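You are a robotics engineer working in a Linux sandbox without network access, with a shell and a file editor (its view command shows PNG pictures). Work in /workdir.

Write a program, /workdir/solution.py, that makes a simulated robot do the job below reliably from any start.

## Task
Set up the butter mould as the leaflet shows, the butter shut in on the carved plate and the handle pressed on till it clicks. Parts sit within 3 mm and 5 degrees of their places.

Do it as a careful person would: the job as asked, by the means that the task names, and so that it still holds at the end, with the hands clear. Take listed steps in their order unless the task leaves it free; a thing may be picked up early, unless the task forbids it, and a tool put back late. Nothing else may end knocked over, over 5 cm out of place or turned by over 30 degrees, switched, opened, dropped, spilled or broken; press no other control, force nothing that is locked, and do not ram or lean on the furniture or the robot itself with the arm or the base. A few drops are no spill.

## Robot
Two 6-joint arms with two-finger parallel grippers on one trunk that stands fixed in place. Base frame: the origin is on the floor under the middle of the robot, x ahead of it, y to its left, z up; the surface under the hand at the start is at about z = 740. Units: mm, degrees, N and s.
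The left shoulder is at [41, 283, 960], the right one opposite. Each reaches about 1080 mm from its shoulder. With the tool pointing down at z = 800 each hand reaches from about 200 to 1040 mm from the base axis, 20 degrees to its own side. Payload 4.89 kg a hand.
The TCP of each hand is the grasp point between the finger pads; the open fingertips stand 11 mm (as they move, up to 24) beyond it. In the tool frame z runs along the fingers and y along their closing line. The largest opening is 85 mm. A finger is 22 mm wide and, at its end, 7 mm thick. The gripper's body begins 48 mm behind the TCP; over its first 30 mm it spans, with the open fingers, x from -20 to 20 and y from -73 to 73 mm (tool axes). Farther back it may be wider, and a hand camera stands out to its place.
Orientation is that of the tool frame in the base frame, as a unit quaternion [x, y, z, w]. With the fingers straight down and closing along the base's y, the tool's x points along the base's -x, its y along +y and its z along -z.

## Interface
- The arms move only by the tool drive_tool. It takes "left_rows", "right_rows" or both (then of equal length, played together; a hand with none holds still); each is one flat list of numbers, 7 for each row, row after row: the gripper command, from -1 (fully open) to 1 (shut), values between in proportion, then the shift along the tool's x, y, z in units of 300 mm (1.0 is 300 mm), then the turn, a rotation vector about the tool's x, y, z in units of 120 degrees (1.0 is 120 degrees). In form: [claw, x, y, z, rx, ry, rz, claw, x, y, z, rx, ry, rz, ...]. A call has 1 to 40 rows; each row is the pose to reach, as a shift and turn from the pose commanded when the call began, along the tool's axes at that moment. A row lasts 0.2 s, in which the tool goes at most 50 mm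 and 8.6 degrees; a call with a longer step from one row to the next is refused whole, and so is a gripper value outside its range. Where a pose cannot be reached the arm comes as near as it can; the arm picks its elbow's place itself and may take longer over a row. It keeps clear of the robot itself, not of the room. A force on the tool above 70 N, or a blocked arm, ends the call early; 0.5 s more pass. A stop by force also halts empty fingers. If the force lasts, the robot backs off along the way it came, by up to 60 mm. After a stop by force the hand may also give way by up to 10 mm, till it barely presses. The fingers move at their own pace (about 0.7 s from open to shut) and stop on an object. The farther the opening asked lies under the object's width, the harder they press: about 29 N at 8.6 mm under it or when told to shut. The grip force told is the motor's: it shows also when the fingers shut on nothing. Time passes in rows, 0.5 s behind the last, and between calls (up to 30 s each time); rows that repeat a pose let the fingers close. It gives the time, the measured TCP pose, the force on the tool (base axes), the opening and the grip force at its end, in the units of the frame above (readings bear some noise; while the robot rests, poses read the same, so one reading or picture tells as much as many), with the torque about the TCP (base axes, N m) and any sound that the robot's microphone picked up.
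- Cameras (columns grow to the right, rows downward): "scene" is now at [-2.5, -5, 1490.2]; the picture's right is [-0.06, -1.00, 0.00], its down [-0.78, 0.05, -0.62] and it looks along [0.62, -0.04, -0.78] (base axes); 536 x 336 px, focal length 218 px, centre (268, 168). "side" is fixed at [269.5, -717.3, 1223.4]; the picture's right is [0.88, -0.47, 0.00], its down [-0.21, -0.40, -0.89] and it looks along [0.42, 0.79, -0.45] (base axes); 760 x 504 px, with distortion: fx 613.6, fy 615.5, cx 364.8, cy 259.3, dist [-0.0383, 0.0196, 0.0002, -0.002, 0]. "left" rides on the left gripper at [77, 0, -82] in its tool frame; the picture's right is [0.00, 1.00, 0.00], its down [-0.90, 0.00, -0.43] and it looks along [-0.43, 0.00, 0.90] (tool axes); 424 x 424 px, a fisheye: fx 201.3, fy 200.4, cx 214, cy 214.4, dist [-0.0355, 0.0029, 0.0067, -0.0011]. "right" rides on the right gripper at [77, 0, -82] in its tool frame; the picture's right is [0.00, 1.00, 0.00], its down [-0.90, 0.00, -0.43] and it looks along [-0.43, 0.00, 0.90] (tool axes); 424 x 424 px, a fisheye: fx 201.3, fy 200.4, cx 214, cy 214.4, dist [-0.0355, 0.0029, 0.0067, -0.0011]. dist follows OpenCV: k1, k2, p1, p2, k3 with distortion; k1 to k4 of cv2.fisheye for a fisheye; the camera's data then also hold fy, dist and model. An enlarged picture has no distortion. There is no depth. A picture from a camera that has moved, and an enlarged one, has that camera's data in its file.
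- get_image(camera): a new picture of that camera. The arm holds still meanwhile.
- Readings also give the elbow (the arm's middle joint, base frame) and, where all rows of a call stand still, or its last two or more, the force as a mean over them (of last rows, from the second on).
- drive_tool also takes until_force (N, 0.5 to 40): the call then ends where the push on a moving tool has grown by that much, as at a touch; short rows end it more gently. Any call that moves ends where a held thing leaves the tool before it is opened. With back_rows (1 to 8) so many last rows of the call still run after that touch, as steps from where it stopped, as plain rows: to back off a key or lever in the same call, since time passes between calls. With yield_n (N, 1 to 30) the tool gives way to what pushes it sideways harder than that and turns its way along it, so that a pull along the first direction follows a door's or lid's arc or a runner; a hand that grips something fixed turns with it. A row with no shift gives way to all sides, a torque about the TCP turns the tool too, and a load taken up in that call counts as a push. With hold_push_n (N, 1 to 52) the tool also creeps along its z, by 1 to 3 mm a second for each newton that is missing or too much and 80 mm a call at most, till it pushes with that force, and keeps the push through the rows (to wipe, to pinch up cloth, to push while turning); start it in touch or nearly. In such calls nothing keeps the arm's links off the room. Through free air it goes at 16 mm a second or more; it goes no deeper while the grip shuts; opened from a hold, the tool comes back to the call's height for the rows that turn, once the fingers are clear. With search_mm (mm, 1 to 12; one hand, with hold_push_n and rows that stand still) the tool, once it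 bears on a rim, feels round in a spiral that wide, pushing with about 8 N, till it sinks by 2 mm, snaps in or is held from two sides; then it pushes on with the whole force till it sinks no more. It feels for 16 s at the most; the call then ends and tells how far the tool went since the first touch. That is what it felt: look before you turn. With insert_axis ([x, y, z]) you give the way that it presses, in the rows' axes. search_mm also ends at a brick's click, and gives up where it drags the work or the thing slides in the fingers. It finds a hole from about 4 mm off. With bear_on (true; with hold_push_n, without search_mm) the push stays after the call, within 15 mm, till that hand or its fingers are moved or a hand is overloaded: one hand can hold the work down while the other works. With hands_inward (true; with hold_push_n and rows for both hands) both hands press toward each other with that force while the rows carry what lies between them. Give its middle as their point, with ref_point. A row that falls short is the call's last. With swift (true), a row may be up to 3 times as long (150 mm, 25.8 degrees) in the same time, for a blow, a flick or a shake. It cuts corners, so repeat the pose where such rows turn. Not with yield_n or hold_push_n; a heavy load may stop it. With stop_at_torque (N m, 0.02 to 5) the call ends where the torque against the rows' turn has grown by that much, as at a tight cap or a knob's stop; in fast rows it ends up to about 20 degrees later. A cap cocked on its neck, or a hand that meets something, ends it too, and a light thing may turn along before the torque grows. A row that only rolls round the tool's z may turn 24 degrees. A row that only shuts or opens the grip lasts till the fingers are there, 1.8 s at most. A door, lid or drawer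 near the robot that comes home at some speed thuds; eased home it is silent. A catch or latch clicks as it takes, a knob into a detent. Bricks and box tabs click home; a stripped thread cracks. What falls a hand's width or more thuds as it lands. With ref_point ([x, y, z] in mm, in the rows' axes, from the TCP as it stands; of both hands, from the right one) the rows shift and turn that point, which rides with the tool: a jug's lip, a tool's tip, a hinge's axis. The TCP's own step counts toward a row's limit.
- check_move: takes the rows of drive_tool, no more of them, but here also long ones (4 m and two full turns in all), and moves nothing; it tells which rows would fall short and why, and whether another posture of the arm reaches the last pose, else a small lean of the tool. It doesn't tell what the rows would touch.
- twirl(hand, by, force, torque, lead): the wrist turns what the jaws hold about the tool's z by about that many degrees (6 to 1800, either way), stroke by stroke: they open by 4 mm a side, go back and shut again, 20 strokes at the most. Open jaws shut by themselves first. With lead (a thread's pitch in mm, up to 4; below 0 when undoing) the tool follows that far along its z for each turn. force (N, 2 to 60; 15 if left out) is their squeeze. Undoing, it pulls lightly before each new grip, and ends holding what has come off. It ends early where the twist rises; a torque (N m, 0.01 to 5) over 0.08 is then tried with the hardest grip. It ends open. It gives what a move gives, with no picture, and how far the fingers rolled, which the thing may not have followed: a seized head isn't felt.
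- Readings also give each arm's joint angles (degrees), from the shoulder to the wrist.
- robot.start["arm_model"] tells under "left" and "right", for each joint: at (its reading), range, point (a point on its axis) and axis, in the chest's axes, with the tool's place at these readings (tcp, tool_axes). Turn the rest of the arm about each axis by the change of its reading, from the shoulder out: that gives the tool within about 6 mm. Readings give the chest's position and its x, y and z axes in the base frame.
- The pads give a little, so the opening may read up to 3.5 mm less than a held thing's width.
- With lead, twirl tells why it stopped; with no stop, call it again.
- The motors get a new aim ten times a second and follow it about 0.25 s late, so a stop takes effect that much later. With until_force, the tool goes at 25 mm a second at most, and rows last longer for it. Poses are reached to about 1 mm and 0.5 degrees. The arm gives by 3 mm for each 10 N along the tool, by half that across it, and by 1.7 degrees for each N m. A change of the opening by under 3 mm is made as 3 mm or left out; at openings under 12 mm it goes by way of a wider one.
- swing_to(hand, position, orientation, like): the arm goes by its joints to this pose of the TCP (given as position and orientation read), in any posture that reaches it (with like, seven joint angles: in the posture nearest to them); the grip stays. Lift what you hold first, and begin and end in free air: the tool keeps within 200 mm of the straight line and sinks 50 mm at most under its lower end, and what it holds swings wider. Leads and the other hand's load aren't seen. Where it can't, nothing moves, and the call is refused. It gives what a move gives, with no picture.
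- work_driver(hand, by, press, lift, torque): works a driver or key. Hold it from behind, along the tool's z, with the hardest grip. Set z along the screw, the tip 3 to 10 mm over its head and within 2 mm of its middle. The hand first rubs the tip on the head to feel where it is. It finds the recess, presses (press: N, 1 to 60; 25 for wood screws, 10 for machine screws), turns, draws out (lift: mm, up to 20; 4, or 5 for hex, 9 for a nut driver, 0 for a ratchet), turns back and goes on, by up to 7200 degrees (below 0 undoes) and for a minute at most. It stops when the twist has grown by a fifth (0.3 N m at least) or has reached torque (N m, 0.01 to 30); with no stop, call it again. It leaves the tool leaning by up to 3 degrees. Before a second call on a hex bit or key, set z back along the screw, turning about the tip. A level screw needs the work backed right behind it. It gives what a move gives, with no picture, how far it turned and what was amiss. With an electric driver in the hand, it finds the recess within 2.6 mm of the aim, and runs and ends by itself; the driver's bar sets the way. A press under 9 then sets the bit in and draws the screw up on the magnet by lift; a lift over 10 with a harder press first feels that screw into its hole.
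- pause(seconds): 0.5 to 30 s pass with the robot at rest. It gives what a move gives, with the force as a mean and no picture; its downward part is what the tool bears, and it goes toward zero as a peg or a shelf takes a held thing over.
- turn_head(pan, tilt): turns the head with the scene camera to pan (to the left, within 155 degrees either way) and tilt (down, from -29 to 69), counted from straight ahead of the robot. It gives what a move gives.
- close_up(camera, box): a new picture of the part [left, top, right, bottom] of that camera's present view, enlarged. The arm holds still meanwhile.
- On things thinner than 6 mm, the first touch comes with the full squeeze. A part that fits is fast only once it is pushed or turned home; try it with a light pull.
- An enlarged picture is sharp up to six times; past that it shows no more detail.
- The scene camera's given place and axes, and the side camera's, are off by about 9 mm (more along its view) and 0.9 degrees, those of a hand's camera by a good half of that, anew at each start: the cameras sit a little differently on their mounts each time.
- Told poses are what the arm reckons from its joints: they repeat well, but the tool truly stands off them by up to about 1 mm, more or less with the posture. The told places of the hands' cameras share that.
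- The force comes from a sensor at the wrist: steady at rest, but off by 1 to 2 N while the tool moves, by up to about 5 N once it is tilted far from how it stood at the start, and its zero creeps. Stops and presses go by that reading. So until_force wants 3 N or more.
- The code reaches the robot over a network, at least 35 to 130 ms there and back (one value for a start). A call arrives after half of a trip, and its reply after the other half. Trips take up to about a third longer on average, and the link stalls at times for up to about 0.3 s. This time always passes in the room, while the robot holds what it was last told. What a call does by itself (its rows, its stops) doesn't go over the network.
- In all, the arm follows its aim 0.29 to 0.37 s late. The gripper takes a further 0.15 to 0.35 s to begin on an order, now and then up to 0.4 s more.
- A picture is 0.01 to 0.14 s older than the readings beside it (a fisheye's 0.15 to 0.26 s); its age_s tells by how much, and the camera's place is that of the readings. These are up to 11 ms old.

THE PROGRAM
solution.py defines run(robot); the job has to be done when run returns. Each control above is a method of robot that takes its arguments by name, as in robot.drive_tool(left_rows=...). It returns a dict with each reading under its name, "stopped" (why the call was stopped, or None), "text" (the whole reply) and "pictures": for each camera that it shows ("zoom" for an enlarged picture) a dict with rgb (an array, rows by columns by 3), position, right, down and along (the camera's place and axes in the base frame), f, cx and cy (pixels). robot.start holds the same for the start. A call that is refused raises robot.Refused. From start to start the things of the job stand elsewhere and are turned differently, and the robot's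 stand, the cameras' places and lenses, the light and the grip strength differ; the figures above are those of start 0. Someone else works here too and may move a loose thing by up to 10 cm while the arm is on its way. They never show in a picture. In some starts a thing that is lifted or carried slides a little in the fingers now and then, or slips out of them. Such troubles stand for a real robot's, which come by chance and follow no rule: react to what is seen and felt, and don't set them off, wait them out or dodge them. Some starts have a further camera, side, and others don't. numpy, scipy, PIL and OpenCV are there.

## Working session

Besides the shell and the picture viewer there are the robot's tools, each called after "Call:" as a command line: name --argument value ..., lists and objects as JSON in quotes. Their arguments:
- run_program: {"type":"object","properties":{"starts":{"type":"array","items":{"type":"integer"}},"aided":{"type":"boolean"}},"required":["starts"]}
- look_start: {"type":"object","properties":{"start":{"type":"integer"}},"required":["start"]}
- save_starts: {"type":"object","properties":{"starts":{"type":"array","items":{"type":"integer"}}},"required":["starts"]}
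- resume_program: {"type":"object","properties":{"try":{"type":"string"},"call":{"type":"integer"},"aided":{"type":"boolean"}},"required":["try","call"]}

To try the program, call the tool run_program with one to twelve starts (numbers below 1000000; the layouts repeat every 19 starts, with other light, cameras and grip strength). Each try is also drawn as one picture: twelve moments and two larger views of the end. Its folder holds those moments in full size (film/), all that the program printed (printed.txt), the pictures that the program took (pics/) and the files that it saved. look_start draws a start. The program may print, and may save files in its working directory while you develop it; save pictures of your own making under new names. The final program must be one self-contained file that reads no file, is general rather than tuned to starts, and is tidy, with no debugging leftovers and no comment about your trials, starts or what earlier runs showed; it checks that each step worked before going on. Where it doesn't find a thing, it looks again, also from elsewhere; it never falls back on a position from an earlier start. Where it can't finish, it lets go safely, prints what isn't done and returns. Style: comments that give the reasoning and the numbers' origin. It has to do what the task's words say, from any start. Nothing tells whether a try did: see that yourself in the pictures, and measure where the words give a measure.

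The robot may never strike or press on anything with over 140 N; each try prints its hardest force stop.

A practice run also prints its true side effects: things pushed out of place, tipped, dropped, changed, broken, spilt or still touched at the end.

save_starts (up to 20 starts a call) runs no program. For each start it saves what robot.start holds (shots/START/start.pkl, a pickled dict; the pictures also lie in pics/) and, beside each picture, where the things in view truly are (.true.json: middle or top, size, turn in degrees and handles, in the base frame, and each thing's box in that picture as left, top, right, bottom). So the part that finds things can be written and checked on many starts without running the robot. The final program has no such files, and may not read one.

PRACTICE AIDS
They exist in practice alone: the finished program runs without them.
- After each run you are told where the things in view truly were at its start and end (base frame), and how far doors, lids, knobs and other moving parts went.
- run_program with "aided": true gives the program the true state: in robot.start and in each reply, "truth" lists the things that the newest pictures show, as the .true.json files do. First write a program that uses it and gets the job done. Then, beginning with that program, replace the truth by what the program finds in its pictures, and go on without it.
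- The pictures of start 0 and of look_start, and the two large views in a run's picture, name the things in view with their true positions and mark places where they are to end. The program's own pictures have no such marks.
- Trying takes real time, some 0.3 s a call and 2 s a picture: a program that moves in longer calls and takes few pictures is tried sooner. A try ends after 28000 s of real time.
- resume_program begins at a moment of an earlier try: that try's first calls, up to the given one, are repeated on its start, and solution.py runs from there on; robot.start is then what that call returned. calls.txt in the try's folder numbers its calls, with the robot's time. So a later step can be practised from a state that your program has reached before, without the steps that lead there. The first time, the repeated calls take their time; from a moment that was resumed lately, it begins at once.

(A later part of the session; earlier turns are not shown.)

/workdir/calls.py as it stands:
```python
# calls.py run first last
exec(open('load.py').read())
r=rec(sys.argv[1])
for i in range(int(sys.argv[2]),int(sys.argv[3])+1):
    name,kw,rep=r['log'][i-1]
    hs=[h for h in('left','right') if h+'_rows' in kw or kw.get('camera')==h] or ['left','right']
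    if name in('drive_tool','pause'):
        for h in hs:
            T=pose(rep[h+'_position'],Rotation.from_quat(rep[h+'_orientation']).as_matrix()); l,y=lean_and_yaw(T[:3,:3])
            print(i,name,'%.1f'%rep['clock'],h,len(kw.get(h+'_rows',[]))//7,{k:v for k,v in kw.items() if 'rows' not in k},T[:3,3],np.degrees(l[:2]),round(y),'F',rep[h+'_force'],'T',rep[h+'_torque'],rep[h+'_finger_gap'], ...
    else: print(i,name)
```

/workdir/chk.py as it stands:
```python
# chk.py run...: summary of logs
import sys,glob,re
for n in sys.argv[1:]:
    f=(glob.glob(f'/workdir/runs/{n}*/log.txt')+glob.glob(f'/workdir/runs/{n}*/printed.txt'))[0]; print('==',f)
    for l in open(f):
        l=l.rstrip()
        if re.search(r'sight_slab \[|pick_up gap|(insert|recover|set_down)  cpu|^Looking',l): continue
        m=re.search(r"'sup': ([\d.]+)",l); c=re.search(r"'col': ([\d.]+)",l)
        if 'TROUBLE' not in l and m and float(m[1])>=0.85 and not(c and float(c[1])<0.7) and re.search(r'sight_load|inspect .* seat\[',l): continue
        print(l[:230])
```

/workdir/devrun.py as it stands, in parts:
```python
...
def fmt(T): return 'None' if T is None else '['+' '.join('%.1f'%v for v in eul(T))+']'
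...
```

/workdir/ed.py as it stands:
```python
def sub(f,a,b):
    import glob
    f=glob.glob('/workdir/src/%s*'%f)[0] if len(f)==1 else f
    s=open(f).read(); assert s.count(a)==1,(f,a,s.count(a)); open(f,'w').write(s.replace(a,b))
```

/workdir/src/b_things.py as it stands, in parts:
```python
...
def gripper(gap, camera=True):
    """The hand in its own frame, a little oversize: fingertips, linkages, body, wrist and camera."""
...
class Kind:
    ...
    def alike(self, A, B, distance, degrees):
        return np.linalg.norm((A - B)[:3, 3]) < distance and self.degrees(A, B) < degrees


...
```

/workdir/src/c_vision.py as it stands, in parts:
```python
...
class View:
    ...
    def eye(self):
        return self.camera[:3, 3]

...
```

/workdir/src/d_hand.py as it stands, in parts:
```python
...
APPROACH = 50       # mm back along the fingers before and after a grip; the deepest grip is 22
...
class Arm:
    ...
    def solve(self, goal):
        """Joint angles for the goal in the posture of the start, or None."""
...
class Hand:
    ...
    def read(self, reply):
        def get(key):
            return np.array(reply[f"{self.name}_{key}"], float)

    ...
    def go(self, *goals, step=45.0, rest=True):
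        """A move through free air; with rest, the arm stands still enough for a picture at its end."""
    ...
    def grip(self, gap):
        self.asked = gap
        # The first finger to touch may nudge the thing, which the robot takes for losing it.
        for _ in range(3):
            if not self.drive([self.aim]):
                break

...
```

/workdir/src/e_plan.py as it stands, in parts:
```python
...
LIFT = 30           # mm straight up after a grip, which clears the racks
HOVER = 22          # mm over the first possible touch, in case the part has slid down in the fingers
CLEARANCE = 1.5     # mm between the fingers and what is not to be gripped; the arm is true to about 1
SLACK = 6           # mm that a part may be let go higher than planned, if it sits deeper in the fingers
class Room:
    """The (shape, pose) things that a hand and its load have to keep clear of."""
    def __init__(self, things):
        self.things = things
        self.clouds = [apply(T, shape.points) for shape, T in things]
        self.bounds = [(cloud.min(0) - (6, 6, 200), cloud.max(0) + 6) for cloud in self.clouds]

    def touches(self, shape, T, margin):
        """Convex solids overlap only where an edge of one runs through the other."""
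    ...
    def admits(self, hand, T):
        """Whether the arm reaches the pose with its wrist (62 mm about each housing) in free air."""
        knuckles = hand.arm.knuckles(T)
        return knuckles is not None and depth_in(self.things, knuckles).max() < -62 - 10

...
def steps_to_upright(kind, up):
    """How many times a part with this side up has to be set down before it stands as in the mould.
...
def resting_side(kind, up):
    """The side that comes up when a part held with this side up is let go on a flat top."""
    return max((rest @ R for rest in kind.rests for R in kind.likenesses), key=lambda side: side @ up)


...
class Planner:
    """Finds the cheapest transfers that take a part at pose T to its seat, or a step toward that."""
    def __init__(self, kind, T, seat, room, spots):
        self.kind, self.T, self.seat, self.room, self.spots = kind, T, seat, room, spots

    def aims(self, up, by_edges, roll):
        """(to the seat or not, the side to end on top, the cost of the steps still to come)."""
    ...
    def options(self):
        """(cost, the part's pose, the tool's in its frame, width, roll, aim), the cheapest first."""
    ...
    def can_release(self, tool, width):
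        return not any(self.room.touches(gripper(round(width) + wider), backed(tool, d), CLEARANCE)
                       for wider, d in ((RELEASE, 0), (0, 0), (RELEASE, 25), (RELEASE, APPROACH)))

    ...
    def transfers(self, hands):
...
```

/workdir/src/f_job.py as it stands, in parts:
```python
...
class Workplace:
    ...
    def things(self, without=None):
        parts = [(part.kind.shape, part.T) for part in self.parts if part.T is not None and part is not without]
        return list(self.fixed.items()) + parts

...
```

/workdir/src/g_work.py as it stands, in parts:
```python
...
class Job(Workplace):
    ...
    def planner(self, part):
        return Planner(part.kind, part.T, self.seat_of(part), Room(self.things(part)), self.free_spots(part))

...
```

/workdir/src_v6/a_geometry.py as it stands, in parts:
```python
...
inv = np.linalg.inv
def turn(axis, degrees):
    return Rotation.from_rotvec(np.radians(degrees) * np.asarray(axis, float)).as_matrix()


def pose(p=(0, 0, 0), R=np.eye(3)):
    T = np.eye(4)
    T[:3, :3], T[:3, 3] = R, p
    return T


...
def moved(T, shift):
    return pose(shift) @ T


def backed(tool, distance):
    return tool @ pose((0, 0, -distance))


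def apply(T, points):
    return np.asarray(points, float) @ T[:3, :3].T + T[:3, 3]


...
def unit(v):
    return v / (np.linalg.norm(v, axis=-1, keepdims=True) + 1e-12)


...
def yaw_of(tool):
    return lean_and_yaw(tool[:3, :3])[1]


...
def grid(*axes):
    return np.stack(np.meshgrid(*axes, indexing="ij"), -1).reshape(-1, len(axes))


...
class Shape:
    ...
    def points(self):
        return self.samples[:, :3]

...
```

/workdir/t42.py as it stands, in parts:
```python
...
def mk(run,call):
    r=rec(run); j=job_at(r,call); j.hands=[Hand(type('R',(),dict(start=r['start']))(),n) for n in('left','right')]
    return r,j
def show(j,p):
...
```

```bash
cd /workdir; cp -r src src_v7; python3 chk.py 036_start72 036_start79 | cut -c1-220
```

```text
== /workdir/runs/036_start72/log.txt
 11    21 calibrate right True [4.5 0.3 -13.2 0.1 0.4 -0.0] slab [585.1 -50.5 777.5 -0.0 0.0 0.1] white [201. 195. 193.] cpu 1
 18    38 calibrate left True [-1.2 -4.5 6.6 -0.1 0.4 -0.1] slab [585.3 -50.2 778.3 -0.0 -0.0 0.1] white [224. 216. 214.] cpu 1
 35    68 take_stock board [49.6 -0.1 -38.1 0.0 0.0 0.1] leaflet [279.7 -62.0 -38.0 -0.0 -0.0 6.1] carved plate[507.5 -316.1 760.2 -0.1 -0.3 46.2] butter[617.3 -297.2 768.3 -0.4 0.1 51.5] presser[553.1 -194.4 770.3 -0.1 
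 39   104 inspect carved plate True [507.0 -316.1 760.8 0.0 0.3 46.1] {'sup': 1.0, 'col': 0.94, 'rgb': '0.30 0.37 -0.40 -0.29 -0.84 -0.55'} cpu 0
 40   104 plan right seat=True up=[0. 0. 1.] roll=0 w=46 open=70 lean=0 yaw=46 held=[0.0 0.0 23.6 180.0 0.0 180.0] cpu 4
 67   153 inspect long side True [605.6 149.8 786.0 -0.2 0.2 90.2] {'sup': 0.95, 'col': 0.96, 'rgb': '0.18 0.34 -0.51 -0.31 -1.05 -0.19'} cpu 1
 68   153 plan left seat=True up=[0. 0. 1.] roll=0 w=10 open=34 lean=0 yaw=-90 held=[-0.0 -0.0 35.9 180.0 0.0 0.0] cpu 2
 76   173    FORCED DROP long side 5 [614.1 -50.3 852.9 0.0 -0.2 89.9]
 76   173 insert TROUBLE the long side slipped out of the fingers {'col': 0.75, 'sup': 0.91, 'rgb': '0.18 0.29 -0.37 -0.30 -1.89 -0.34'}
 84   186 search long side[642.4 56.9 779.9 -93.3 -8.0 -64.3] cpu 19
 90   219 inspect long side True [642.5 57.0 780.2 -93.6 -7.9 -64.2] {'sup': 0.91, 'col': 0.99, 'rgb': '0.18 0.21 -0.37 -0.29 -0.32 -0.17'} cpu 1
 91   219 plan left seat=False up=[1. 0. 0.] roll=0 w=68 open=85 lean=28 yaw=-66 held=[9.0 -0.0 24.2 90.0 36.0 -180.0] cpu 1
108   257 inspect long side True [385.0 -280.7 814.7 89.5 -90.0 90.2] {'sup': 0.98, 'col': 1.0, 'rgb': '0.24 0.30 -0.48 -0.41 -0.82 -0.58'} cpu 0
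109   257 plan right seat=True up=[0. 0. 1.] roll=0 w=10 open=34 lean=60 yaw=-0 held=[18.0 0.0 35.9 180.0 30.0 0.0] cpu 0
124   289 sight_load held [18.5 -0.0 36.0 -180.0 30.1 -0.2] seat[1.2 -0.2 0.1 -0.2 -0.1 -0.1] {'col': 0.88, 'sup': 0.84, 'rgb': '0.16 0.31 -0.47 -0.25 -1.04 -0.21'} F 6.5 sq 30.7 cpu 1
136   310 inspect long side True [545.5 149.8 785.6 -0.0 0.1 90.1] {'sup': 0.96, 'col': 1.0, 'rgb': '0.18 0.22 -0.40 -0.32 -0.40 -0.23'} cpu 0
137   310 plan left seat=True up=[0. 0. 1.] roll=0 w=10 open=34 lean=0 yaw=-90 held=[-0.0 -0.0 35.9 180.0 0.0 0.0] cpu 0
145   329    FORCED DROP long side 3 [498.4 55.9 833.2 0.4 -0.0 90.2]
145   329 insert TROUBLE the long side slipped out of the fingers {'col': 0.76, 'sup': 0.92, 'rgb': '0.19 0.28 -0.37 -0.30 -1.91 -0.38'}
153   342 search long side[487.3 163.6 785.4 -0.0 -0.0 90.2] cpu 14
160   371 inspect long side True [487.3 163.7 785.5 -0.1 0.0 90.2] {'sup': 0.97, 'col': 0.99, 'rgb': '0.19 0.22 -0.39 -0.33 -0.40 -0.22'} cpu 1
161   371 plan left seat=True up=[0. 0. 1.] roll=0 w=10 open=34 lean=0 yaw=-90 held=[-0.0 -0.0 35.9 180.0 0.0 0.0] cpu 0
188   419 inspect short end True [675.9 150.4 780.0 13.2 -0.0 90.2] {'sup': 1.0, 'col': 0.99, 'rgb': '0.36 0.44 -0.54 -0.41 -0.83 -0.58'} cpu 0
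189   419 plan left seat=True up=[0. 0. 1.] roll=0 w=10 open=34 lean=13 yaw=-90 held=[-0.0 0.0 29.9 180.0 0.0 0.0] cpu 1
197   439    FORCED DROP short end 14 [584.7 -101.4 884.2 -0.0 0.0 179.9]
197   439 insert TROUBLE the short end slipped out of the fingers {'col': 0.85, 'sup': 0.98, 'rgb': '0.32 0.42 -0.48 -0.23 -1.99 -0.69'}
206   457 search short end[575.1 -93.6 838.9 -90.1 -0.3 164.6] cpu 8
212   479 inspect short end True seat[-9.6 7.7 33.6 -90.0 -0.3 164.5] {'sup': 0.74} cpu 1
213   479 plan right seat=False up=[1. 0. 0.] roll=0 w=56 open=80 lean=30 yaw=-15 held=[9.0 0.0 5.6 90.0 30.0 0.0] cpu 0
219   491 sight_load held [9.1 -0.0 5.6 90.2 29.9 -0.2] seat[-9.7 8.3 63.6 -89.7 -0.2 164.4] {'col': 0.29, 'sup': 0.99, 'rgb': '0.11 0.35 -0.35 -0.06 -0.92 -0.40'} F -0.5 sq 27.0 cpu 0
230   517 inspect short end True [386.3 -281.4 791.8 -86.4 -89.9 176.5] {'sup': 0.99, 'col': 1.0, 'rgb': '0.36 0.42 -0.54 -0.36 -0.93 -0.69'} cpu 0
232   527 plan right seat=False up=[1. 0. 0.] roll=0 w=10 open=34 lean=6 yaw=-90 held=[-9.0 -0.0 27.9 0.0 84.0 -180.0] cpu 5
249   558 inspect short end True [386.4 -279.1 791.5 -71.5 -89.9 161.7] {'sup': 1.0, 'col': 1.0, 'rgb': '0.36 0.42 -0.54 -0.37 -0.95 -0.71'} cpu 0
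251   565 plan right seat=False up=[1. 0. 0.] roll=0 w=10 open=34 lean=6 yaw=-90 held=[-9.0 -0.0 27.9 0.0 84.0 -180.0] cpu 2
268   596 inspect short end True [386.1 -279.5 791.5 -69.2 -89.9 159.1] {'sup': 1.0, 'col': 1.0, 'rgb': '0.36 0.42 -0.54 -0.36 -0.93 -0.69'} cpu 0
270   601 plan right seat=False up=[1. 0. 0.] roll=0 w=10 open=34 lean=6 yaw=90 held=[9.0 0.0 27.9 0.0 84.0 0.0] cpu 1
287   635 inspect short end True [385.0 -281.5 791.6 -139.2 -89.9 139.4] {'sup': 0.99, 'col': 0.99, 'rgb': '0.35 0.43 -0.56 -0.40 -1.20 -0.82'} cpu 0
289   644 plan right seat=False up=[1. 0. 0.] roll=0 w=10 open=34 lean=6 yaw=0 held=[9.0 0.0 27.9 0.0 84.0 0.0] cpu 5
306   673 inspect short end True [385.2 -280.6 792.0 -145.3 -89.8 145.1] {'sup': 1.0, 'col': 0.99, 'rgb': '0.34 0.43 -0.56 -0.39 -1.16 -0.81'} cpu 0
308   679 plan right seat=False up=[1. 0. 0.] roll=0 w=10 open=34 lean=6 yaw=-0 held=[9.0 0.0 27.9 0.0 84.0 0.0] cpu 1
325   708 inspect short end True [385.6 -280.6 792.1 -151.4 -89.9 151.1] {'sup': 1.0, 'col': 0.99, 'rgb': '0.35 0.43 -0.55 -0.39 -1.18 -0.73'} cpu 0
327   714 plan right seat=False up=[1. 0. 0.] roll=0 w=10 open=34 lean=6 yaw=-0 held=[9.0 0.0 27.9 0.0 84.0 0.0] cpu 1
344   744 inspect short end True [385.4 -280.8 791.7 -127.7 -89.9 127.8] {'sup': 0.99, 'col': 0.99, 'rgb': '0.35 0.43 -0.55 -0.38 -1.16 -0.73'} cpu 0
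346   750 plan right seat=False up=[1. 0. 0.] roll=0 w=10 open=34 lean=6 yaw=0 held=[9.0 0.0 27.9 0.0 84.0 0.0] cpu 1
363   779 inspect short end True [386.1 -280.8 792.0 -137.7 -89.9 137.3] {'sup': 1.0, 'col': 0.99, 'rgb': '0.35 0.43 -0.55 -0.39 -1.20 -0.74'} cpu 0
365   785 plan right seat=False up=[1. 0. 0.] roll=0 w=10 open=34 lean=6 yaw=-0 held=[9.0 0.0 27.9 0.0 84.0 0.0] cpu 1
382   814 inspect short end True [385.4 -280.7 791.7 -143.9 -89.9 143.8] {'sup': 0.99, 'col': 0.99, 'rgb': '0.35 0.43 -0.55 -0.39 -1.16 -0.72'} cpu 0
384   819 plan right seat=False up=[1. 0. 0.] roll=0 w=10 open=34 lean=6 yaw=-0 held=[9.0 0.0 27.9 0.0 84.0 0.0] cpu 1
401   849 inspect short end True [385.9 -280.8 791.6 -118.2 -89.9 118.1] {'sup': 1.0, 'col': 0.99, 'rgb': '0.35 0.43 -0.55 -0.39 -1.16 -0.76'} cpu 0
403   854 plan right seat=False up=[1. 0. 0.] roll=0 w=10 open=34 lean=6 yaw=-0 held=[9.0 0.0 27.9 0.0 84.0 0.0] cpu 1
420   884 inspect short end True [385.6 -280.6 791.9 -149.9 -89.9 150.0] {'sup': 0.99, 'col': 0.99, 'rgb': '0.35 0.43 -0.55 -0.39 -1.17 -0.74'} cpu 0
422   889 plan right seat=False up=[1. 0. 0.] roll=0 w=10 open=34 lean=6 yaw=0 held=[9.0 0.0 27.9 0.0 84.0 0.0] cpu 1
439   919 inspect short end True [385.8 -280.6 791.6 -136.9 -89.9 136.7] {'sup': 1.0, 'col': 0.99, 'rgb': '0.34 0.43 -0.55 -0.39 -1.14 -0.74'} cpu 0
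441   924 plan right seat=False up=[1. 0. 0.] roll=0 w=10 open=34 lean=6 yaw=-0 held=[9.0 0.0 27.9 0.0 84.0 0.0] cpu 1
458   953 inspect short end True [385.4 -280.6 792.5 -155.3 -89.8 155.1] {'sup': 1.0, 'col': 0.99, 'rgb': '0.34 0.43 -0.55 -0.38 -1.07 -0.74'} cpu 0
460   959 plan right seat=False up=[1. 0. 0.] roll=0 w=10 open=34 lean=6 yaw=-0 held=[9.0 0.0 27.9 0.0 84.0 0.0] cpu 1
477   989 inspect short end True [385.7 -280.8 791.5 -108.4 -89.9 108.4] {'sup': 0.99, 'col': 0.99, 'rgb': '0.35 0.43 -0.55 -0.39 -1.16 -0.76'} cpu 0
479   995 plan right seat=False up=[1. 0. 0.] roll=0 w=10 open=34 lean=6 yaw=0 held=[9.0 0.0 27.9 0.0 84.0 0.0] cpu 1
== /workdir/runs/036_start79/log.txt
 11    22 calibrate right True [-2.5 -5.1 -6.6 -0.2 0.3 -0.4] slab [784.7 -49.6 778.9 0.0 -0.0 0.0] white [213. 210. 204.] cpu 1
 18    38 calibrate left True [1.9 -3.7 8.9 -0.6 -0.7 -0.1] slab [785.3 -50.4 778.3 0.0 -0.0 -0.3] white [215. 212. 207.] cpu 1
 35    68 take_stock board [50.0 -0.1 -38.0 -0.0 0.0 0.1] leaflet [250.6 1.5 -38.0 0.0 -0.0 -6.1] carved plate[760.7 -298.5 761.2 0.3 0.0 145.8] butter[637.3 -159.7 758.2 -2.5 -1.8 105.1] presser[946.9 -267.6 771.4 1.6 -
 39   104 inspect carved plate True [760.7 -298.3 762.0 -0.1 -0.1 145.7] {'sup': 1.0, 'col': 0.94, 'rgb': '0.29 0.37 -0.42 -0.30 -0.72 -0.48'} cpu 0
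 40   104 plan right seat=True up=[0. 0. 1.] roll=0 w=46 open=70 lean=0 yaw=-34 held=[-0.0 0.0 23.6 180.0 0.0 0.0] cpu 3
   [45] stopped in row 5 (right hand): the held thing left the tool
 45   118 pick_up TROUBLE the carved plate slipped out of the fingers {'sup': 1.0, 'col': 0.96, 'rgb': '0.32 0.48 -0.44 -0.31 -1.00 -0.58'}
 53   132 search carved plate[759.6 -301.6 760.9 -1.1 -0.1 144.3] cpu 8
 60   154 inspect carved plate True [759.5 -301.7 761.4 -0.6 0.2 144.3] {'sup': 1.0, 'col': 0.93, 'rgb': '0.29 0.39 -0.46 -0.31 -0.73 -0.49'} cpu 1
 61   154 plan right seat=True up=[0. 0. 1.] roll=0 w=46 open=70 lean=1 yaw=-36 held=[-0.0 0.0 23.6 180.0 0.0 0.0] cpu 1
 88   202 inspect long side True [805.0 149.7 786.5 0.4 0.1 89.7] {'sup': 0.94, 'col': 0.96, 'rgb': '0.17 0.34 -0.48 -0.28 -1.08 -0.20'} cpu 0
 89   202 plan left seat=True up=[0. 0. 1.] roll=0 w=10 open=34 lean=0 yaw=90 held=[0.0 0.0 35.9 180.0 0.0 180.0] cpu 2
 97   219    FORCED DROP long side 2 [810.6 30.2 854.8 0.1 -0.0 89.6]
 97   219 insert TROUBLE the long side slipped out of the fingers {'col': 0.79, 'sup': 0.93, 'rgb': '0.17 0.30 -0.39 -0.32 -1.89 -0.28'}
107   240 search long side[811.8 149.4 786.5 12.5 0.5 89.7] cpu 27
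114   283 inspect long side True [811.4 149.8 786.5 12.8 0.1 89.7] {'sup': 0.97, 'col': 0.97, 'rgb': '0.17 0.33 -0.46 -0.27 -0.85 -0.18'} cpu 1
115   283 plan left seat=True up=[0. 0. 1.] roll=0 w=10 open=34 lean=13 yaw=90 held=[0.0 0.0 35.9 180.0 0.0 180.0] cpu 0
121   293 sight_load held [0.0 0.0 36.0 -179.8 0.0 -179.8] [811.3 149.8 816.0 12.8 0.1 89.4] {'col': 0.81, 'sup': 0.79, 'rgb': '0.17 0.25 -0.38 -0.31 -1.77 -0.30'} F -0.6 sq 28.3 cpu 1
141   327 inspect long side True [745.4 149.6 785.9 0.2 -0.1 89.8] {'sup': 0.96, 'col': 0.97, 'rgb': '0.16 0.20 -0.33 -0.26 -0.37 -0.20'} cpu 0
142   327 plan left seat=True up=[0. 0. 1.] roll=0 w=10 open=34 lean=0 yaw=90 held=[0.0 0.0 35.9 180.0 0.0 180.0] cpu 0
150   342    FORCED DROP long side 1 [688.8 123.7 834.7 -0.1 0.0 89.5]
150   342 insert TROUBLE the long side slipped out of the fingers {'col': 0.79, 'sup': 0.88, 'rgb': '0.17 0.31 -0.41 -0.33 -1.93 -0.35'}
159   360 search long side[687.7 152.9 757.4 89.6 0.0 -90.3] cpu 14
165   388 inspect long side True [687.6 153.1 757.3 89.8 0.2 -90.3] {'sup': 0.94, 'col': 0.99, 'rgb': '0.16 0.21 -0.36 -0.28 -0.29 -0.14'} cpu 0
165   388 plan None cpu 2
168   410 shove [687.8 193.1 757.3 89.8 0.2 -90.3] cpu 7
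172   418 inspect long side True [688.0 199.1 757.3 89.8 -0.1 -90.6] {'sup': 0.96, 'col': 1.0, 'rgb': '0.16 0.21 -0.36 -0.28 -0.36 -0.20'} cpu 0
173   418 plan left seat=False up=[-1. -0.  0.] roll=0 w=68 open=85 lean=30 yaw=89 held=[54.0 -0.0 40.2 -90.0 -30.0 -0.0] cpu 1
   [181] heard: thud | stopped in row 9 (left hand): the held thing left the tool
181   434 set_down TROUBLE the long side slipped out of the fingers {'col': 0.98, 'sup': 0.9, 'rgb': '0.16 0.20 -0.36 -0.29 -0.40 -0.21'}
189   450 search long side[676.2 181.2 755.3 -102.8 -2.0 81.3] cpu 16
196   480 inspect long side True [676.1 181.3 755.6 -102.5 -2.0 81.4] {'sup': 0.94, 'col': 0.99, 'rgb': '0.15 0.21 -0.34 -0.26 -0.28 -0.11'} cpu 0
197   480 plan left seat=False up=[1. 0. 0.] roll=0 w=68 open=85 lean=30 yaw=78 held=[0.0 -0.0 18.2 90.0 30.0 180.0] cpu 1
213   511 inspect long side True [587.3 140.9 815.7 40.1 -89.8 -130.5] {'sup': 0.95, 'col': 0.94, 'rgb': '0.15 0.20 -0.33 -0.24 -0.29 -0.12'} cpu 0
214   511 plan left seat=True up=[0. 0. 1.] roll=0 w=10 open=34 lean=60 yaw=90 held=[18.0 0.0 35.9 180.0 30.0 0.0] cpu 0
223   534 sight_load held [18.4 -0.3 36.3 -179.7 30.4 0.8] seat[0.3 -0.5 34.1 0.0 -0.2 0.0] {'col': 0.86, 'sup': 0.8, 'rgb': '0.19 0.37 -0.49 -0.32 -0.96 -0.33'} F -0.9 sq 27.5 cpu 0
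226   537 sight_load held [18.3 -0.3 36.5 -179.8 30.5 0.8] seat[0.3 -0.0 17.9 -0.1 -0.4 0.0] {'col': 0.81, 'sup': 0.74, 'rgb': '0.16 0.36 -0.48 -0.24 -1.06 -0.31'} F -0.7 sq 28.0 cpu 0
230   544 sight_load held [17.6 -0.2 36.9 -179.5 30.2 0.9] seat[-0.6 -0.2 -0.9 0.3 0.1 0.0] {'col': 0.71, 'sup': 0.81, 'rgb': '0.14 0.34 -0.48 -0.19 -1.10 -0.31'} F 3.2 sq 27.8 cpu 0
241   562 inspect short end True [870.3 149.8 780.7 -0.6 0.3 89.5] {'sup': 0.97, 'col': 1.0, 'rgb': '0.33 0.40 -0.47 -0.37 -0.78 -0.48'} cpu 0
242   562 plan left seat=True up=[0. 0. 1.] roll=0 w=10 open=34 lean=1 yaw=90 held=[0.0 0.0 29.9 180.0 0.0 180.0] cpu 1
248   573 insert TROUBLE the short end can't be set down as it is held {'col': 0.88, 'sup': 0.91, 'rgb': '0.36 0.41 -0.48 -0.37 -1.95 -0.66'}
   [251] stopped in row 7 (left hand): the held thing left the tool
251   578 set_down TROUBLE the short end slipped out of the fingers {'col': 0.88, 'sup': 0.91, 'rgb': '0.36 0.41 -0.48 -0.37 -1.95 -0.66'}
259   594 search short end[854.3 146.5 769.6 -91.4 -0.1 -89.5] [910.2 149.7 775.6 85.1 -7.4 -93.9] cpu 10
265   617 inspect short end True [854.1 147.0 769.7 -91.0 0.1 -89.6] {'sup': 0.98, 'col': 0.98, 'rgb': '0.31 0.41 -0.47 -0.32 -0.75 -0.50'} cpu 1
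266   617 plan left seat=False up=[-1. -0.  0.] roll=0 w=56 open=80 lean=30 yaw=-89 held=[-27.0 -0.0 39.6 90.0 -30.0 180.0] cpu 3
283   656 inspect short end True [586.9 141.1 792.2 -77.3 89.9 12.5] {'sup': 1.0, 'col': 1.0, 'rgb': '0.35 0.40 -0.47 -0.36 -0.86 -0.64'} cpu 0
284   656 plan left seat=True up=[0. 0. 1.] roll=0 w=10 open=34 lean=60 yaw=90 held=[9.0 0.0 33.9 180.0 -30.0 180.0] cpu 0
290   670 insert TROUBLE the short end can't be set down as it is held {'col': 0.9, 'sup': 1.0, 'rgb': '0.41 0.47 -0.62 -0.51 -1.95 -1.16'}
301   693 inspect short end True [586.7 140.5 792.2 0.1 89.8 29.9] {'sup': 0.92, 'col': 0.99, 'rgb': '0.36 0.48 -0.56 -0.38 -1.15 -0.61'} cpu 0
302   693 plan left seat=True up=[0. 0. 1.] roll=0 w=10 open=34 lean=60 yaw=30 held=[9.0 0.0 33.9 180.0 -30.0 180.0] cpu 0
310   712    FORCED DROP short end 19 [786.0 -101.2 885.0 0.1 -0.1 -0.2]
310   712 insert TROUBLE the short end slipped out of the fingers {'col': 0.91, 'sup': 1.0, 'rgb': '0.31 0.37 -0.48 -0.30 -1.10 -0.48'}
319   730 search short end[784.0 -235.9 756.9 -90.3 -0.1 40.5] cpu 10
326   754 inspect short end True [784.1 -235.6 757.3 -90.7 0.0 40.4] {'sup': 1.0, 'col': 0.96, 'rgb': '0.30 0.40 -0.47 -0.31 -0.80 -0.59'} cpu 0
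327   754 plan right seat=False up=[1. 0. 0.] roll=0 w=56 open=80 lean=30 yaw=40 held=[-9.0 0.0 17.6 90.0 30.0 180.0] cpu 0
   [335] stopped in row 5 (right hand): the held thing left the tool
335   767 set_down TROUBLE the short end slipped out of the fingers {'col': 0.98, 'sup': 0.99, 'rgb': '0.35 0.39 -0.44 -0.35 -1.09 -0.70'}
343   783 search short end[781.3 -235.1 757.1 -90.8 0.0 34.1] cpu 11
350   808 inspect short end True [781.3 -235.1 757.6 -90.0 0.0 34.1] {'sup': 1.0, 'col': 0.95, 'rgb': '0.29 0.40 -0.47 -0.31 -0.81 -0.52'} cpu 0
351   808 plan right seat=False up=[-1. -0.  0.] roll=0 w=56 open=80 lean=30 yaw=34 held=[0.0 0.0 21.6 90.0 -30.0 180.0] cpu 0
367   838 inspect short end True [524.4 -279.0 792.2 -121.5 89.9 -31.5] {'sup': 1.0, 'col': 1.0, 'rgb': '0.34 0.40 -0.45 -0.34 -0.92 -0.69'} cpu 0
368   838 plan right seat=True up=[0. 0. 1.] roll=0 w=10 open=34 lean=60 yaw=90 held=[9.0 0.0 33.9 180.0 -30.0 180.0] cpu 0
376   859 sight_load held [6.5 0.2 35.1 -180.0 -26.7 -180.0] seat[3.4 0.1 77.5 -0.3 -3.5 -0.1] {'col': 0.43, 'sup': 0.98, 'rgb': '0.08 0.39 -0.45 -0.07 -0.86 -0.32'} F -0.8 sq 28.0 cpu 0
379   862 sight_load held [6.5 0.2 35.1 -180.0 -26.7 -180.0] seat[-0.0 0.6 61.8 -0.1 0.2 0.1] {'col': 0.54, 'sup': 1.0, 'rgb': '0.14 0.39 -0.45 -0.12 -0.74 -0.44'} F -0.6 sq 27.9 cpu 0
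383   869 sight_load held [6.2 0.2 35.4 -180.0 -26.7 180.0] seat[0.8 0.1 -0.1 -0.1 0.3 0.2] {'col': 0.3, 'sup': 0.94, 'rgb': '0.11 0.36 -0.44 -0.08 -0.75 -0.53'} F 5.8 sq 28.1 cpu 0
395   890 inspect short end True [930.4 149.8 780.5 -0.5 0.0 89.7] {'sup': 0.99, 'col': 1.0, 'rgb': '0.33 0.43 -0.47 -0.36 -0.84 -0.59'} cpu 0
396   890 plan left seat=True up=[0. 0. 1.] roll=0 w=10 open=34 lean=1 yaw=90 held=[0.0 0.0 29.9 180.0 0.0 180.0] cpu 0
404   905    FORCED DROP short end 1 [899.9 141.0 884.9 -0.5 -0.1 81.8]
404   905 insert TROUBLE the short end slipped out of the fingers {'col': 0.81, 'sup': 0.91, 'rgb': '0.37 0.41 -0.48 -0.31 -2.14 -0.80'}
414   926 search short end[958.7 152.0 767.2 109.5 2.3 82.9] cpu 5
421   945 inspect short end True [959.2 152.2 766.6 109.2 2.3 83.0] {'sup': 0.97, 'col': 0.99, 'rgb': '0.32 0.38 -0.46 -0.35 -0.77 -0.50'} cpu 0
421   945 plan None cpu 5
421   945 shove TROUBLE there is no way to take the short end {'sup': 0.97, 'col': 0.99, 'rgb': '0.32 0.38 -0.46 -0.35 -0.77 -0.50'}
427   962 inspect short end True [959.1 152.3 766.9 109.2 2.2 83.1] {'sup': 0.96, 'col': 1.0, 'rgb': '0.33 0.38 -0.46 -0.35 -0.72 -0.51'} cpu 0
427   962 plan None cpu 2
427   962 shove TROUBLE there is no way to take the short end {'sup': 0.96, 'col': 1.0, 'rgb': '0.33 0.38 -0.46 -0.35 -0.72 -0.51'}
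433   975 inspect short end True [959.3 152.2 766.7 109.1 2.2 83.1] {'sup': 0.97, 'col': 1.0, 'rgb': '0.32 0.38 -0.46 -0.35 -0.72 -0.41'} cpu 0
433   975 plan None cpu 2
433   975 shove TROUBLE there is no way to take the short end {'sup': 0.97, 'col': 1.0, 'rgb': '0.32 0.38 -0.46 -0.35 -0.72 -0.41'}
439   988 inspect short end True [959.0 152.1 766.8 109.2 2.4 83.0] {'sup': 0.96, 'col': 1.0, 'rgb': '0.32 0.38 -0.46 -0.35 -0.72 -0.45'} cpu 0
439   988 plan None cpu 2
439   988 shove TROUBLE there is no way to take the short end {'sup': 0.96, 'col': 1.0, 'rgb': '0.32 0.38 -0.46 -0.35 -0.72 -0.45'}
445  1001 inspect short end True [958.9 152.2 766.7 109.2 2.2 83.1] {'sup': 0.97, 'col': 1.0, 'rgb': '0.33 0.38 -0.46 -0.35 -0.71 -0.49'} cpu 0
445  1001 plan None cpu 2
445  1001 shove TROUBLE there is no way to take the short end {'sup': 0.97, 'col': 1.0, 'rgb': '0.33 0.38 -0.46 -0.35 -0.71 -0.49'}
```

```bash
cd /workdir; cat > t43.py <<'E'
exec(open('t42.py').read().split("if __name__")[0])
r,j=mk('036_start79',248)
m=[m for m in r['marks'] if m.get('call')==248][0]
p=j.parts[3]; hand=j.hands[0]; held=m['held']; print(fmt(held), fmt(p.T))
pl=j.planner(p); G=inv(held)
for R in p.kind.likenesses:
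    T=pl.seat@pose(R=R); U=T@G
    print(fmt(U), yaw_of(U), pl.can_release(moved(U,SLACK*Z),10), [ (hand.arm.solve(moved(U,rise*Z)), pl.room.admits(hand,moved(U,rise*Z))) for rise in (0,78)])
print(hand.arm.limits)
for h in j.hands:
  for R in p.kind.likenesses:
    T=pl.seat@pose(R=R); U=T@G
    print(h.name,[h.arm.solve(moved(U,rise*Z)) for rise in (0,78)])
E
python3 t43.py; python3 calls.py 036_start79 242 251 | cut -c1-200
```

```text
[0.0 0.0 29.9 180.0 0.0 180.0] [869.9 149.5 810.7 0.2 0.6 89.8]
[785.3 -101.4 836.5 180.0 -0.0 179.7] -0.270062345365329 True [(array([27.09, 67.74, 28.49, 96.22, 89.99, 26.82]), np.True_), (array([27.09, 67.42, 17.71, 85.12, 89.99, 26.82]), np.True_)]
[785.3 -101.4 836.5 -180.0 0.0 -0.3] 179.72993765463465 True [(array([ 27.1 ,  67.76,  28.45,  96.2 ,  89.99, 206.83]), False), (array([ 27.1 ,  67.46,  17.64,  85.09,  89.99, 206.83]), False)]
[[-170.  170.]
 [ -95.  112.]
 [   2.  164.]
 [ -66.  273.]
 [-170.  170.]
 [-175.  175.]]
left [array([27.09, 67.74, 28.49, 96.22, 89.99, 26.82]), array([27.09, 67.42, 17.71, 85.12, 89.99, 26.82])]
left [array([ 27.1 ,  67.76,  28.45,  96.2 ,  89.99, 206.83]), array([ 27.1 ,  67.46,  17.64,  85.09,  89.99, 206.83])]
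right [array([ 13.98,  49.3 ,  64.57, 113.86,  90.  ,  14.24]), array([ 13.98,  45.33,  59.79, 105.11,  90.  ,  14.24])]
right [array([  13.98,   49.3 ,   64.57,  113.86,   90.  , -165.75]), array([  13.98,   45.33,   59.79,  105.11,   90.  , -165.75])]
242 check_move
243 drive_tool 566.7 left 12 {} [869.9 149.9 860.7] [-0.25 -0.89] 89 F [0.0, 0.0, 0.3] T [0.0, 0.01, 0.01] 33.7 0.1 
244 close_up
245 drive_tool 570.1 left 13 {'until_force': 8} [870.  150.  810.8] [-0.65  0.16] 90 F [0.8, 0.0, 0.8] T [0.01, 0.14, 0.01] 33.7 0.0 
246 drive_tool 571.5 left 1 {} [870.1 150.  810.8] [-0.73  0.08] 90 F [0.8, 0.3, 0.8] T [-0.03, 0.1, 0.0] 10.0 28.0 
247 drive_tool 573.4 left 6 {} [870.  149.8 840.6] [-0.65  0.16] 90 F [0.4, -0.1, -0.5] T [0.02, 0.08, -0.01] 10.0 27.4 
248 close_up
249 drive_tool 575.6 left 5 {} [869.9 149.8 862.5] [-0.65  0.16] 90 F [0.3, 0.6, -0.5] T [-0.07, 0.07, 0.0] 10.0 27.6 
250 check_move
251 drive_tool 577.6 left 19 {} [762.9 146.4 862.5] [-0.58  0.6 ] 56 F [0.9, 0.5, -0.2] T [-0.05, 0.12, -0.01] 0.0 23.4 stopped in row 7 (left hand): the held thing left the tool; the commanded pose i
```

```bash
cd /workdir; cat > /tmp/e1.py <<'E'
from ed import sub
sub('e','''    def aims(self, up, by_edges, roll):
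        """(to the seat or not, the side to end on top, the cost of the steps still to come)."""
        kind, steps = self.kind, steps_to_upright(self.kind, up)
        # With a finger under one edge it can only be set down on the other, and tips flat when let go.
        fetch = [(False, up if by_edges else resting_side(kind, up), 3.5 + 2.5 * steps)]
''','''    def aims(self, up, by_edges, roll):
        """(to the seat or not, the side to end on top, the cost of the steps still to come)."""
        kind, steps = self.kind, steps_to_upright(self.kind, up)
        # With a finger under one edge it can only be set down on the other, and tips flat when let go.
        fetch = [(False, up if by_edges else resting_side(kind, up), 3.5 + 2.5 * steps)] if self.may_fetch else []
''')
sub('e','''    def __init__(self, kind, T, seat, room, spots):
        self.kind, self.T, self.seat, self.room, self.spots = kind, T, seat, room, spots
''','''    def __init__(self, kind, T, seat, room, spots, may_fetch=True):
        self.kind, self.T, self.seat, self.room, self.spots = kind, T, seat, room, spots
        self.may_fetch = may_fetch

    def leads_on(self, T, hands, may_fetch):
        """Whether there would be a transfer with the part at this other pose."""
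        return any(Planner(self.kind, T, self.seat, self.room, self.spots, may_fetch).transfers(hands))
''')
sub('e','''        if not kind.round:
            # At the end''','''        if self.may_fetch and not kind.round:
            # At the end''')
sub('e','''for grip in kind.grips if grip[0] != 90 for roll''','''for grip in kind.grips for roll''')
sub('e','''                if (self.can_release(moved(T @ G, (to_seat * kind.fall + slack) * Z), width)
                        and all(self.room.admits(hand, moved(T @ G, rise * Z))
                                for rise in (to_seat * kind.fall, to_seat * kind.entry + HOVER))):
                    yield T
''','''                low, high = moved(T @ G, to_seat * kind.fall * Z), moved(T @ G, (to_seat * kind.entry + HOVER) * Z)
                # A plan keeps some reach to spare, since the part never sits in the fingers quite as planned.
                spare = 2 * (SLACK - slack) * hand.arm.outward(high)
                if (self.can_release(moved(low, slack * Z), width)
                        and self.room.admits(hand, low) and self.room.admits(hand, moved(high, spare))):
                    yield T
''')
sub('e','''            way = unit((hand.arm.points[1] - T[:3, 3]) * (1, 1, 0))
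            tries = (moved(T, (z - T[2, 3]) * Z + d * way) for d in range(inward, 200, 10))
''','''            tries = (moved(T, (z - T[2, 3]) * Z - d * hand.arm.outward(T)) for d in range(inward, 200, 10))
''')
sub('d','''    def solve(self, goal):''','''    def outward(self, T):
        """The level direction from the shoulder to this pose."""
        return unit((T[:3, 3] - self.points[1]) * (1, 1, 0))

    def solve(self, goal):''')
sub('g','''        kind = hand.load.kind
        for goal in self.planner(hand.load).goals(hand, to_seat, up, hand.held, hand.gap, hand.aim, SLACK):
            above''','''        part, kind, planner = hand.load, hand.load.kind, self.planner(hand.load)
        goals = planner.goals(hand, to_seat, up, hand.held, hand.gap, hand.aim, SLACK)
        if not to_seat:
            # Best is a pose from which the next step can be taken, and no use the one that it came from.
            goals = [T for T in itertools.islice(goals, 24) if not kind.alike(T, part.home, 30, 20)]
            goals = itertools.chain((T for T in goals if planner.leads_on(T, self.hands, False)), goals)
        for goal in goals:
            above''')
E
python3 /tmp/e1.py 2>&1 || PYTHONPATH=. python3 /tmp/e1.py
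cat > t43.py <<'E'
exec(open('t42.py').read().split("if __name__")[0])
def held_at(r,call): return [m for m in r['marks'] if m.get('call')==call][0]
def ahead(run,call,i,h,up):
    r,j=mk(run,call); m=held_at(r,call); p=j.parts[i]; hand=j.hands[h]; pl=j.planner(p); t0=time.time()
    for T in itertools.islice(pl.goals(hand,False,up,m['held'],m['gap'],m['tool'],SLACK),24):
        ok=pl.leads_on(T,j.hands,False); print('   ',fmt(T),ok,'%.1f'%(time.time()-t0))
ahead('036_start72',219,3,1,X)
r,j=mk('036_start79',241); show(j,j.parts[3]) if j.parts[3].T is not None else 0
p=j.parts[3]; p.T=pose((870.3,149.8,780.7),turn(Z,89.5)); show(j,p)
p.T=pose((586.9,141.1,792.2),Rotation.from_euler('xyz',[-77.3,89.9,12.5],degrees=True).as_matrix()); show(j,p)
r,j=mk('036_start79',421); p=j.parts[4]; p.T=pose((959.2,152.2,766.6),Rotation.from_euler('xyz',[109.2,2.3,83],degrees=True).as_matrix()); show(j,p)
E
python3 t43.py
```

```text
    [385.2 -280.7 791.4 90.0 -90.0 0.0] False 8.7
    [385.2 -280.7 791.4 60.0 -90.0 0.0] True 9.8
    [385.2 -280.7 791.4 120.0 -90.0 0.0] True 9.9
    [385.2 -280.7 791.4 30.0 -90.0 0.0] False 17.2
    [385.2 -280.7 791.4 150.0 -90.0 0.0] True 17.8
    [385.2 -280.7 791.4 180.0 -90.0 0.0] True 18.0
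    [385.1 -250.7 791.4 90.0 -90.0 0.0] True 19.9
    [385.1 -250.7 791.4 60.0 -90.0 0.0] True 20.7
    [385.1 -250.7 791.4 120.0 -90.0 0.0] True 20.8
    [385.1 -250.7 791.4 30.0 -90.0 0.0] False 26.7
    [385.1 -250.7 791.4 150.0 -90.0 0.0] True 27.2
    [385.1 -250.7 791.4 180.0 -90.0 0.0] True 27.3
    [355.2 -280.7 791.4 90.0 -90.0 0.0] False 33.7
    [355.2 -280.7 791.4 60.0 -90.0 0.0] True 34.8
    [355.2 -280.7 791.4 120.0 -90.0 0.0] True 34.9
    [355.2 -280.7 791.4 30.0 -90.0 0.0] False 41.9
    [355.2 -280.7 791.4 150.0 -90.0 0.0] True 42.5
    [355.1 -250.7 791.4 90.0 -90.0 0.0] True 43.8
    [355.1 -250.7 791.4 60.0 -90.0 0.0] True 44.6
    [355.1 -250.7 791.4 120.0 -90.0 0.0] True 44.6
    [355.1 -250.7 791.4 30.0 -90.0 0.0] False 50.9
    [355.1 -250.7 791.4 150.0 -90.0 0.0] True 51.9
    [385.0 -220.7 791.4 90.0 -90.0 0.0] True 52.7
    [385.0 -220.7 791.4 60.0 -90.0 0.0] True 53.5
[870.9 147.9 779.4 -0.3 0.3 89.3] ('left', True, array([0., 0., 1.]), 10, '[-0.0 0.0 29.9 180.0 -6.0 180.0]', np.float64(6.0)) 1s
[870.3 149.8 780.7 0.0 0.0 89.5] ('left', True, array([0., 0., 1.]), 10, '[-0.0 0.0 29.9 180.0 -6.0 180.0]', np.float64(6.0)) 0s
[586.9 141.1 792.2 -77.3 89.9 12.5] ('left', True, array([0., 0., 1.]), 10, '[9.0 0.0 33.9 180.0 -30.0 180.0]', np.float64(60.0)) 0s
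[959.2 152.2 766.6 109.2 2.3 83.0] None 6s/workdir/t43.py:6: UserWarning: Gimbal lock detected. Setting third angle to zero since it is not possible to uniquely determine all angles.
  ok=pl.leads_on(T,j.hands,False); print('   ',fmt(T),ok,'%.1f'%(time.time()-t0))
```

```bash
cd /workdir; cat > t44.py <<'E'
exec(open('t42.py').read().split("if __name__")[0])
import collections
def why(j,p):
    pl=j.planner(p); shape=p.kind.shape; itself=Room([(shape,np.eye(4))]); c=collections.Counter(); hands=j.hands
    for _,T,G,width,roll,to_seat,up in pl.options():
        pick,span=T@G, round(np.ptp(shape.points@G[:3,1])) if roll else width
        k=(width,roll)
        if itself.touches(gripper(span+3),G,-.5): c[k,'self']+=1; continue
        if pl.room.touches(gripper(span),pick,CLEARANCE): c[k,'room']+=1; continue
        able=[h for h in hands if all(pl.room.admits(h,U) for U in (pick,backed(pick,APPROACH),moved(pick,LIFT*Z)))]
        if not able: c[k,'reach']+=1; continue
        op=[o for o in (min(85,span+24),span+10) if span+10<=o<=85 and not any(pl.room.touches(gripper(o),backed(pick,d),1.5) for d in (0,25,50))]
        if not op: c[k,'open']+=1; continue
        c[k,'goal?']+=1
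    for k in sorted(c): print(k,c[k])
r,j=mk('036_start79',421); p=j.parts[4]; p.T=pose((959.2,152.2,766.6),Rotation.from_euler('xyz',[109.2,2.3,83],degrees=True).as_matrix()); why(j,p)
print(apply(p.T,grid((-52,52),(-5,5),(-28,28))))
for s,T in j.things(p): print(fmt(T), np.ptp(s.points,axis=0))
E
python3 t44.py; ls runs/036_start79/pics | tail -5
```

```text
((56, 0), 'reach') 720
((56, 0), 'room') 698
((56, 0), 'self') 7
[[925.01 104.23 773.17]
 [977.41  97.05 754.77]
 [928.32 104.21 782.61]
 [980.72  97.03 764.2 ]
 [937.68 207.37 769.  ]
 [990.08 200.19 750.59]
 [940.99 207.35 778.43]
 [993.39 200.17 760.03]]
[784.8 -49.3 778.9 -0.0 0.0 0.0] [125. 180.  26.]
[785.3 -50.4 740.3 0.0 -0.0 -0.3] [3000. 3000.   50.]
[835.3 -50.8 740.3 -0.0 0.0 -0.1] [300. 600.  12.]
[1035.8 -50.0 740.3 0.0 -0.0 -6.4] [182. 420. 260.]
[1152.4 -680.1 740.3 0.0 -0.0 -0.3] [608. 608. 164.]
[775.8 149.4 740.3 -0.0 0.0 -0.1] [108. 172.  12.]
[900.8 149.1 740.3 -0.0 0.0 -0.1] [108. 126.  12.]
[785.2 -49.3 779.5 -1.3 -0.4 90.4] [90. 46. 18.]
[814.1 -48.9 800.7 -0.1 -0.1 90.0] [150.  10.  68.]
[755.3 -48.9 800.6 0.3 0.0 90.2] [150.  10.  68.]
[785.4 -100.6 806.6 -0.0 0.1 0.2] [104.  10.  56.]
[637.8 -159.3 757.6 0.2 0.9 104.2] [89. 45. 34.]
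[946.9 -267.6 771.4 1.6 -1.1 120.7] [90. 46. 38.]
[968.6 -167.4 767.9 0.8 0.0 -45.2] [38. 38. 42.]
485_zoom.png
490_zoom.json
490_zoom.png
492_zoom.json
492_zoom.png
```

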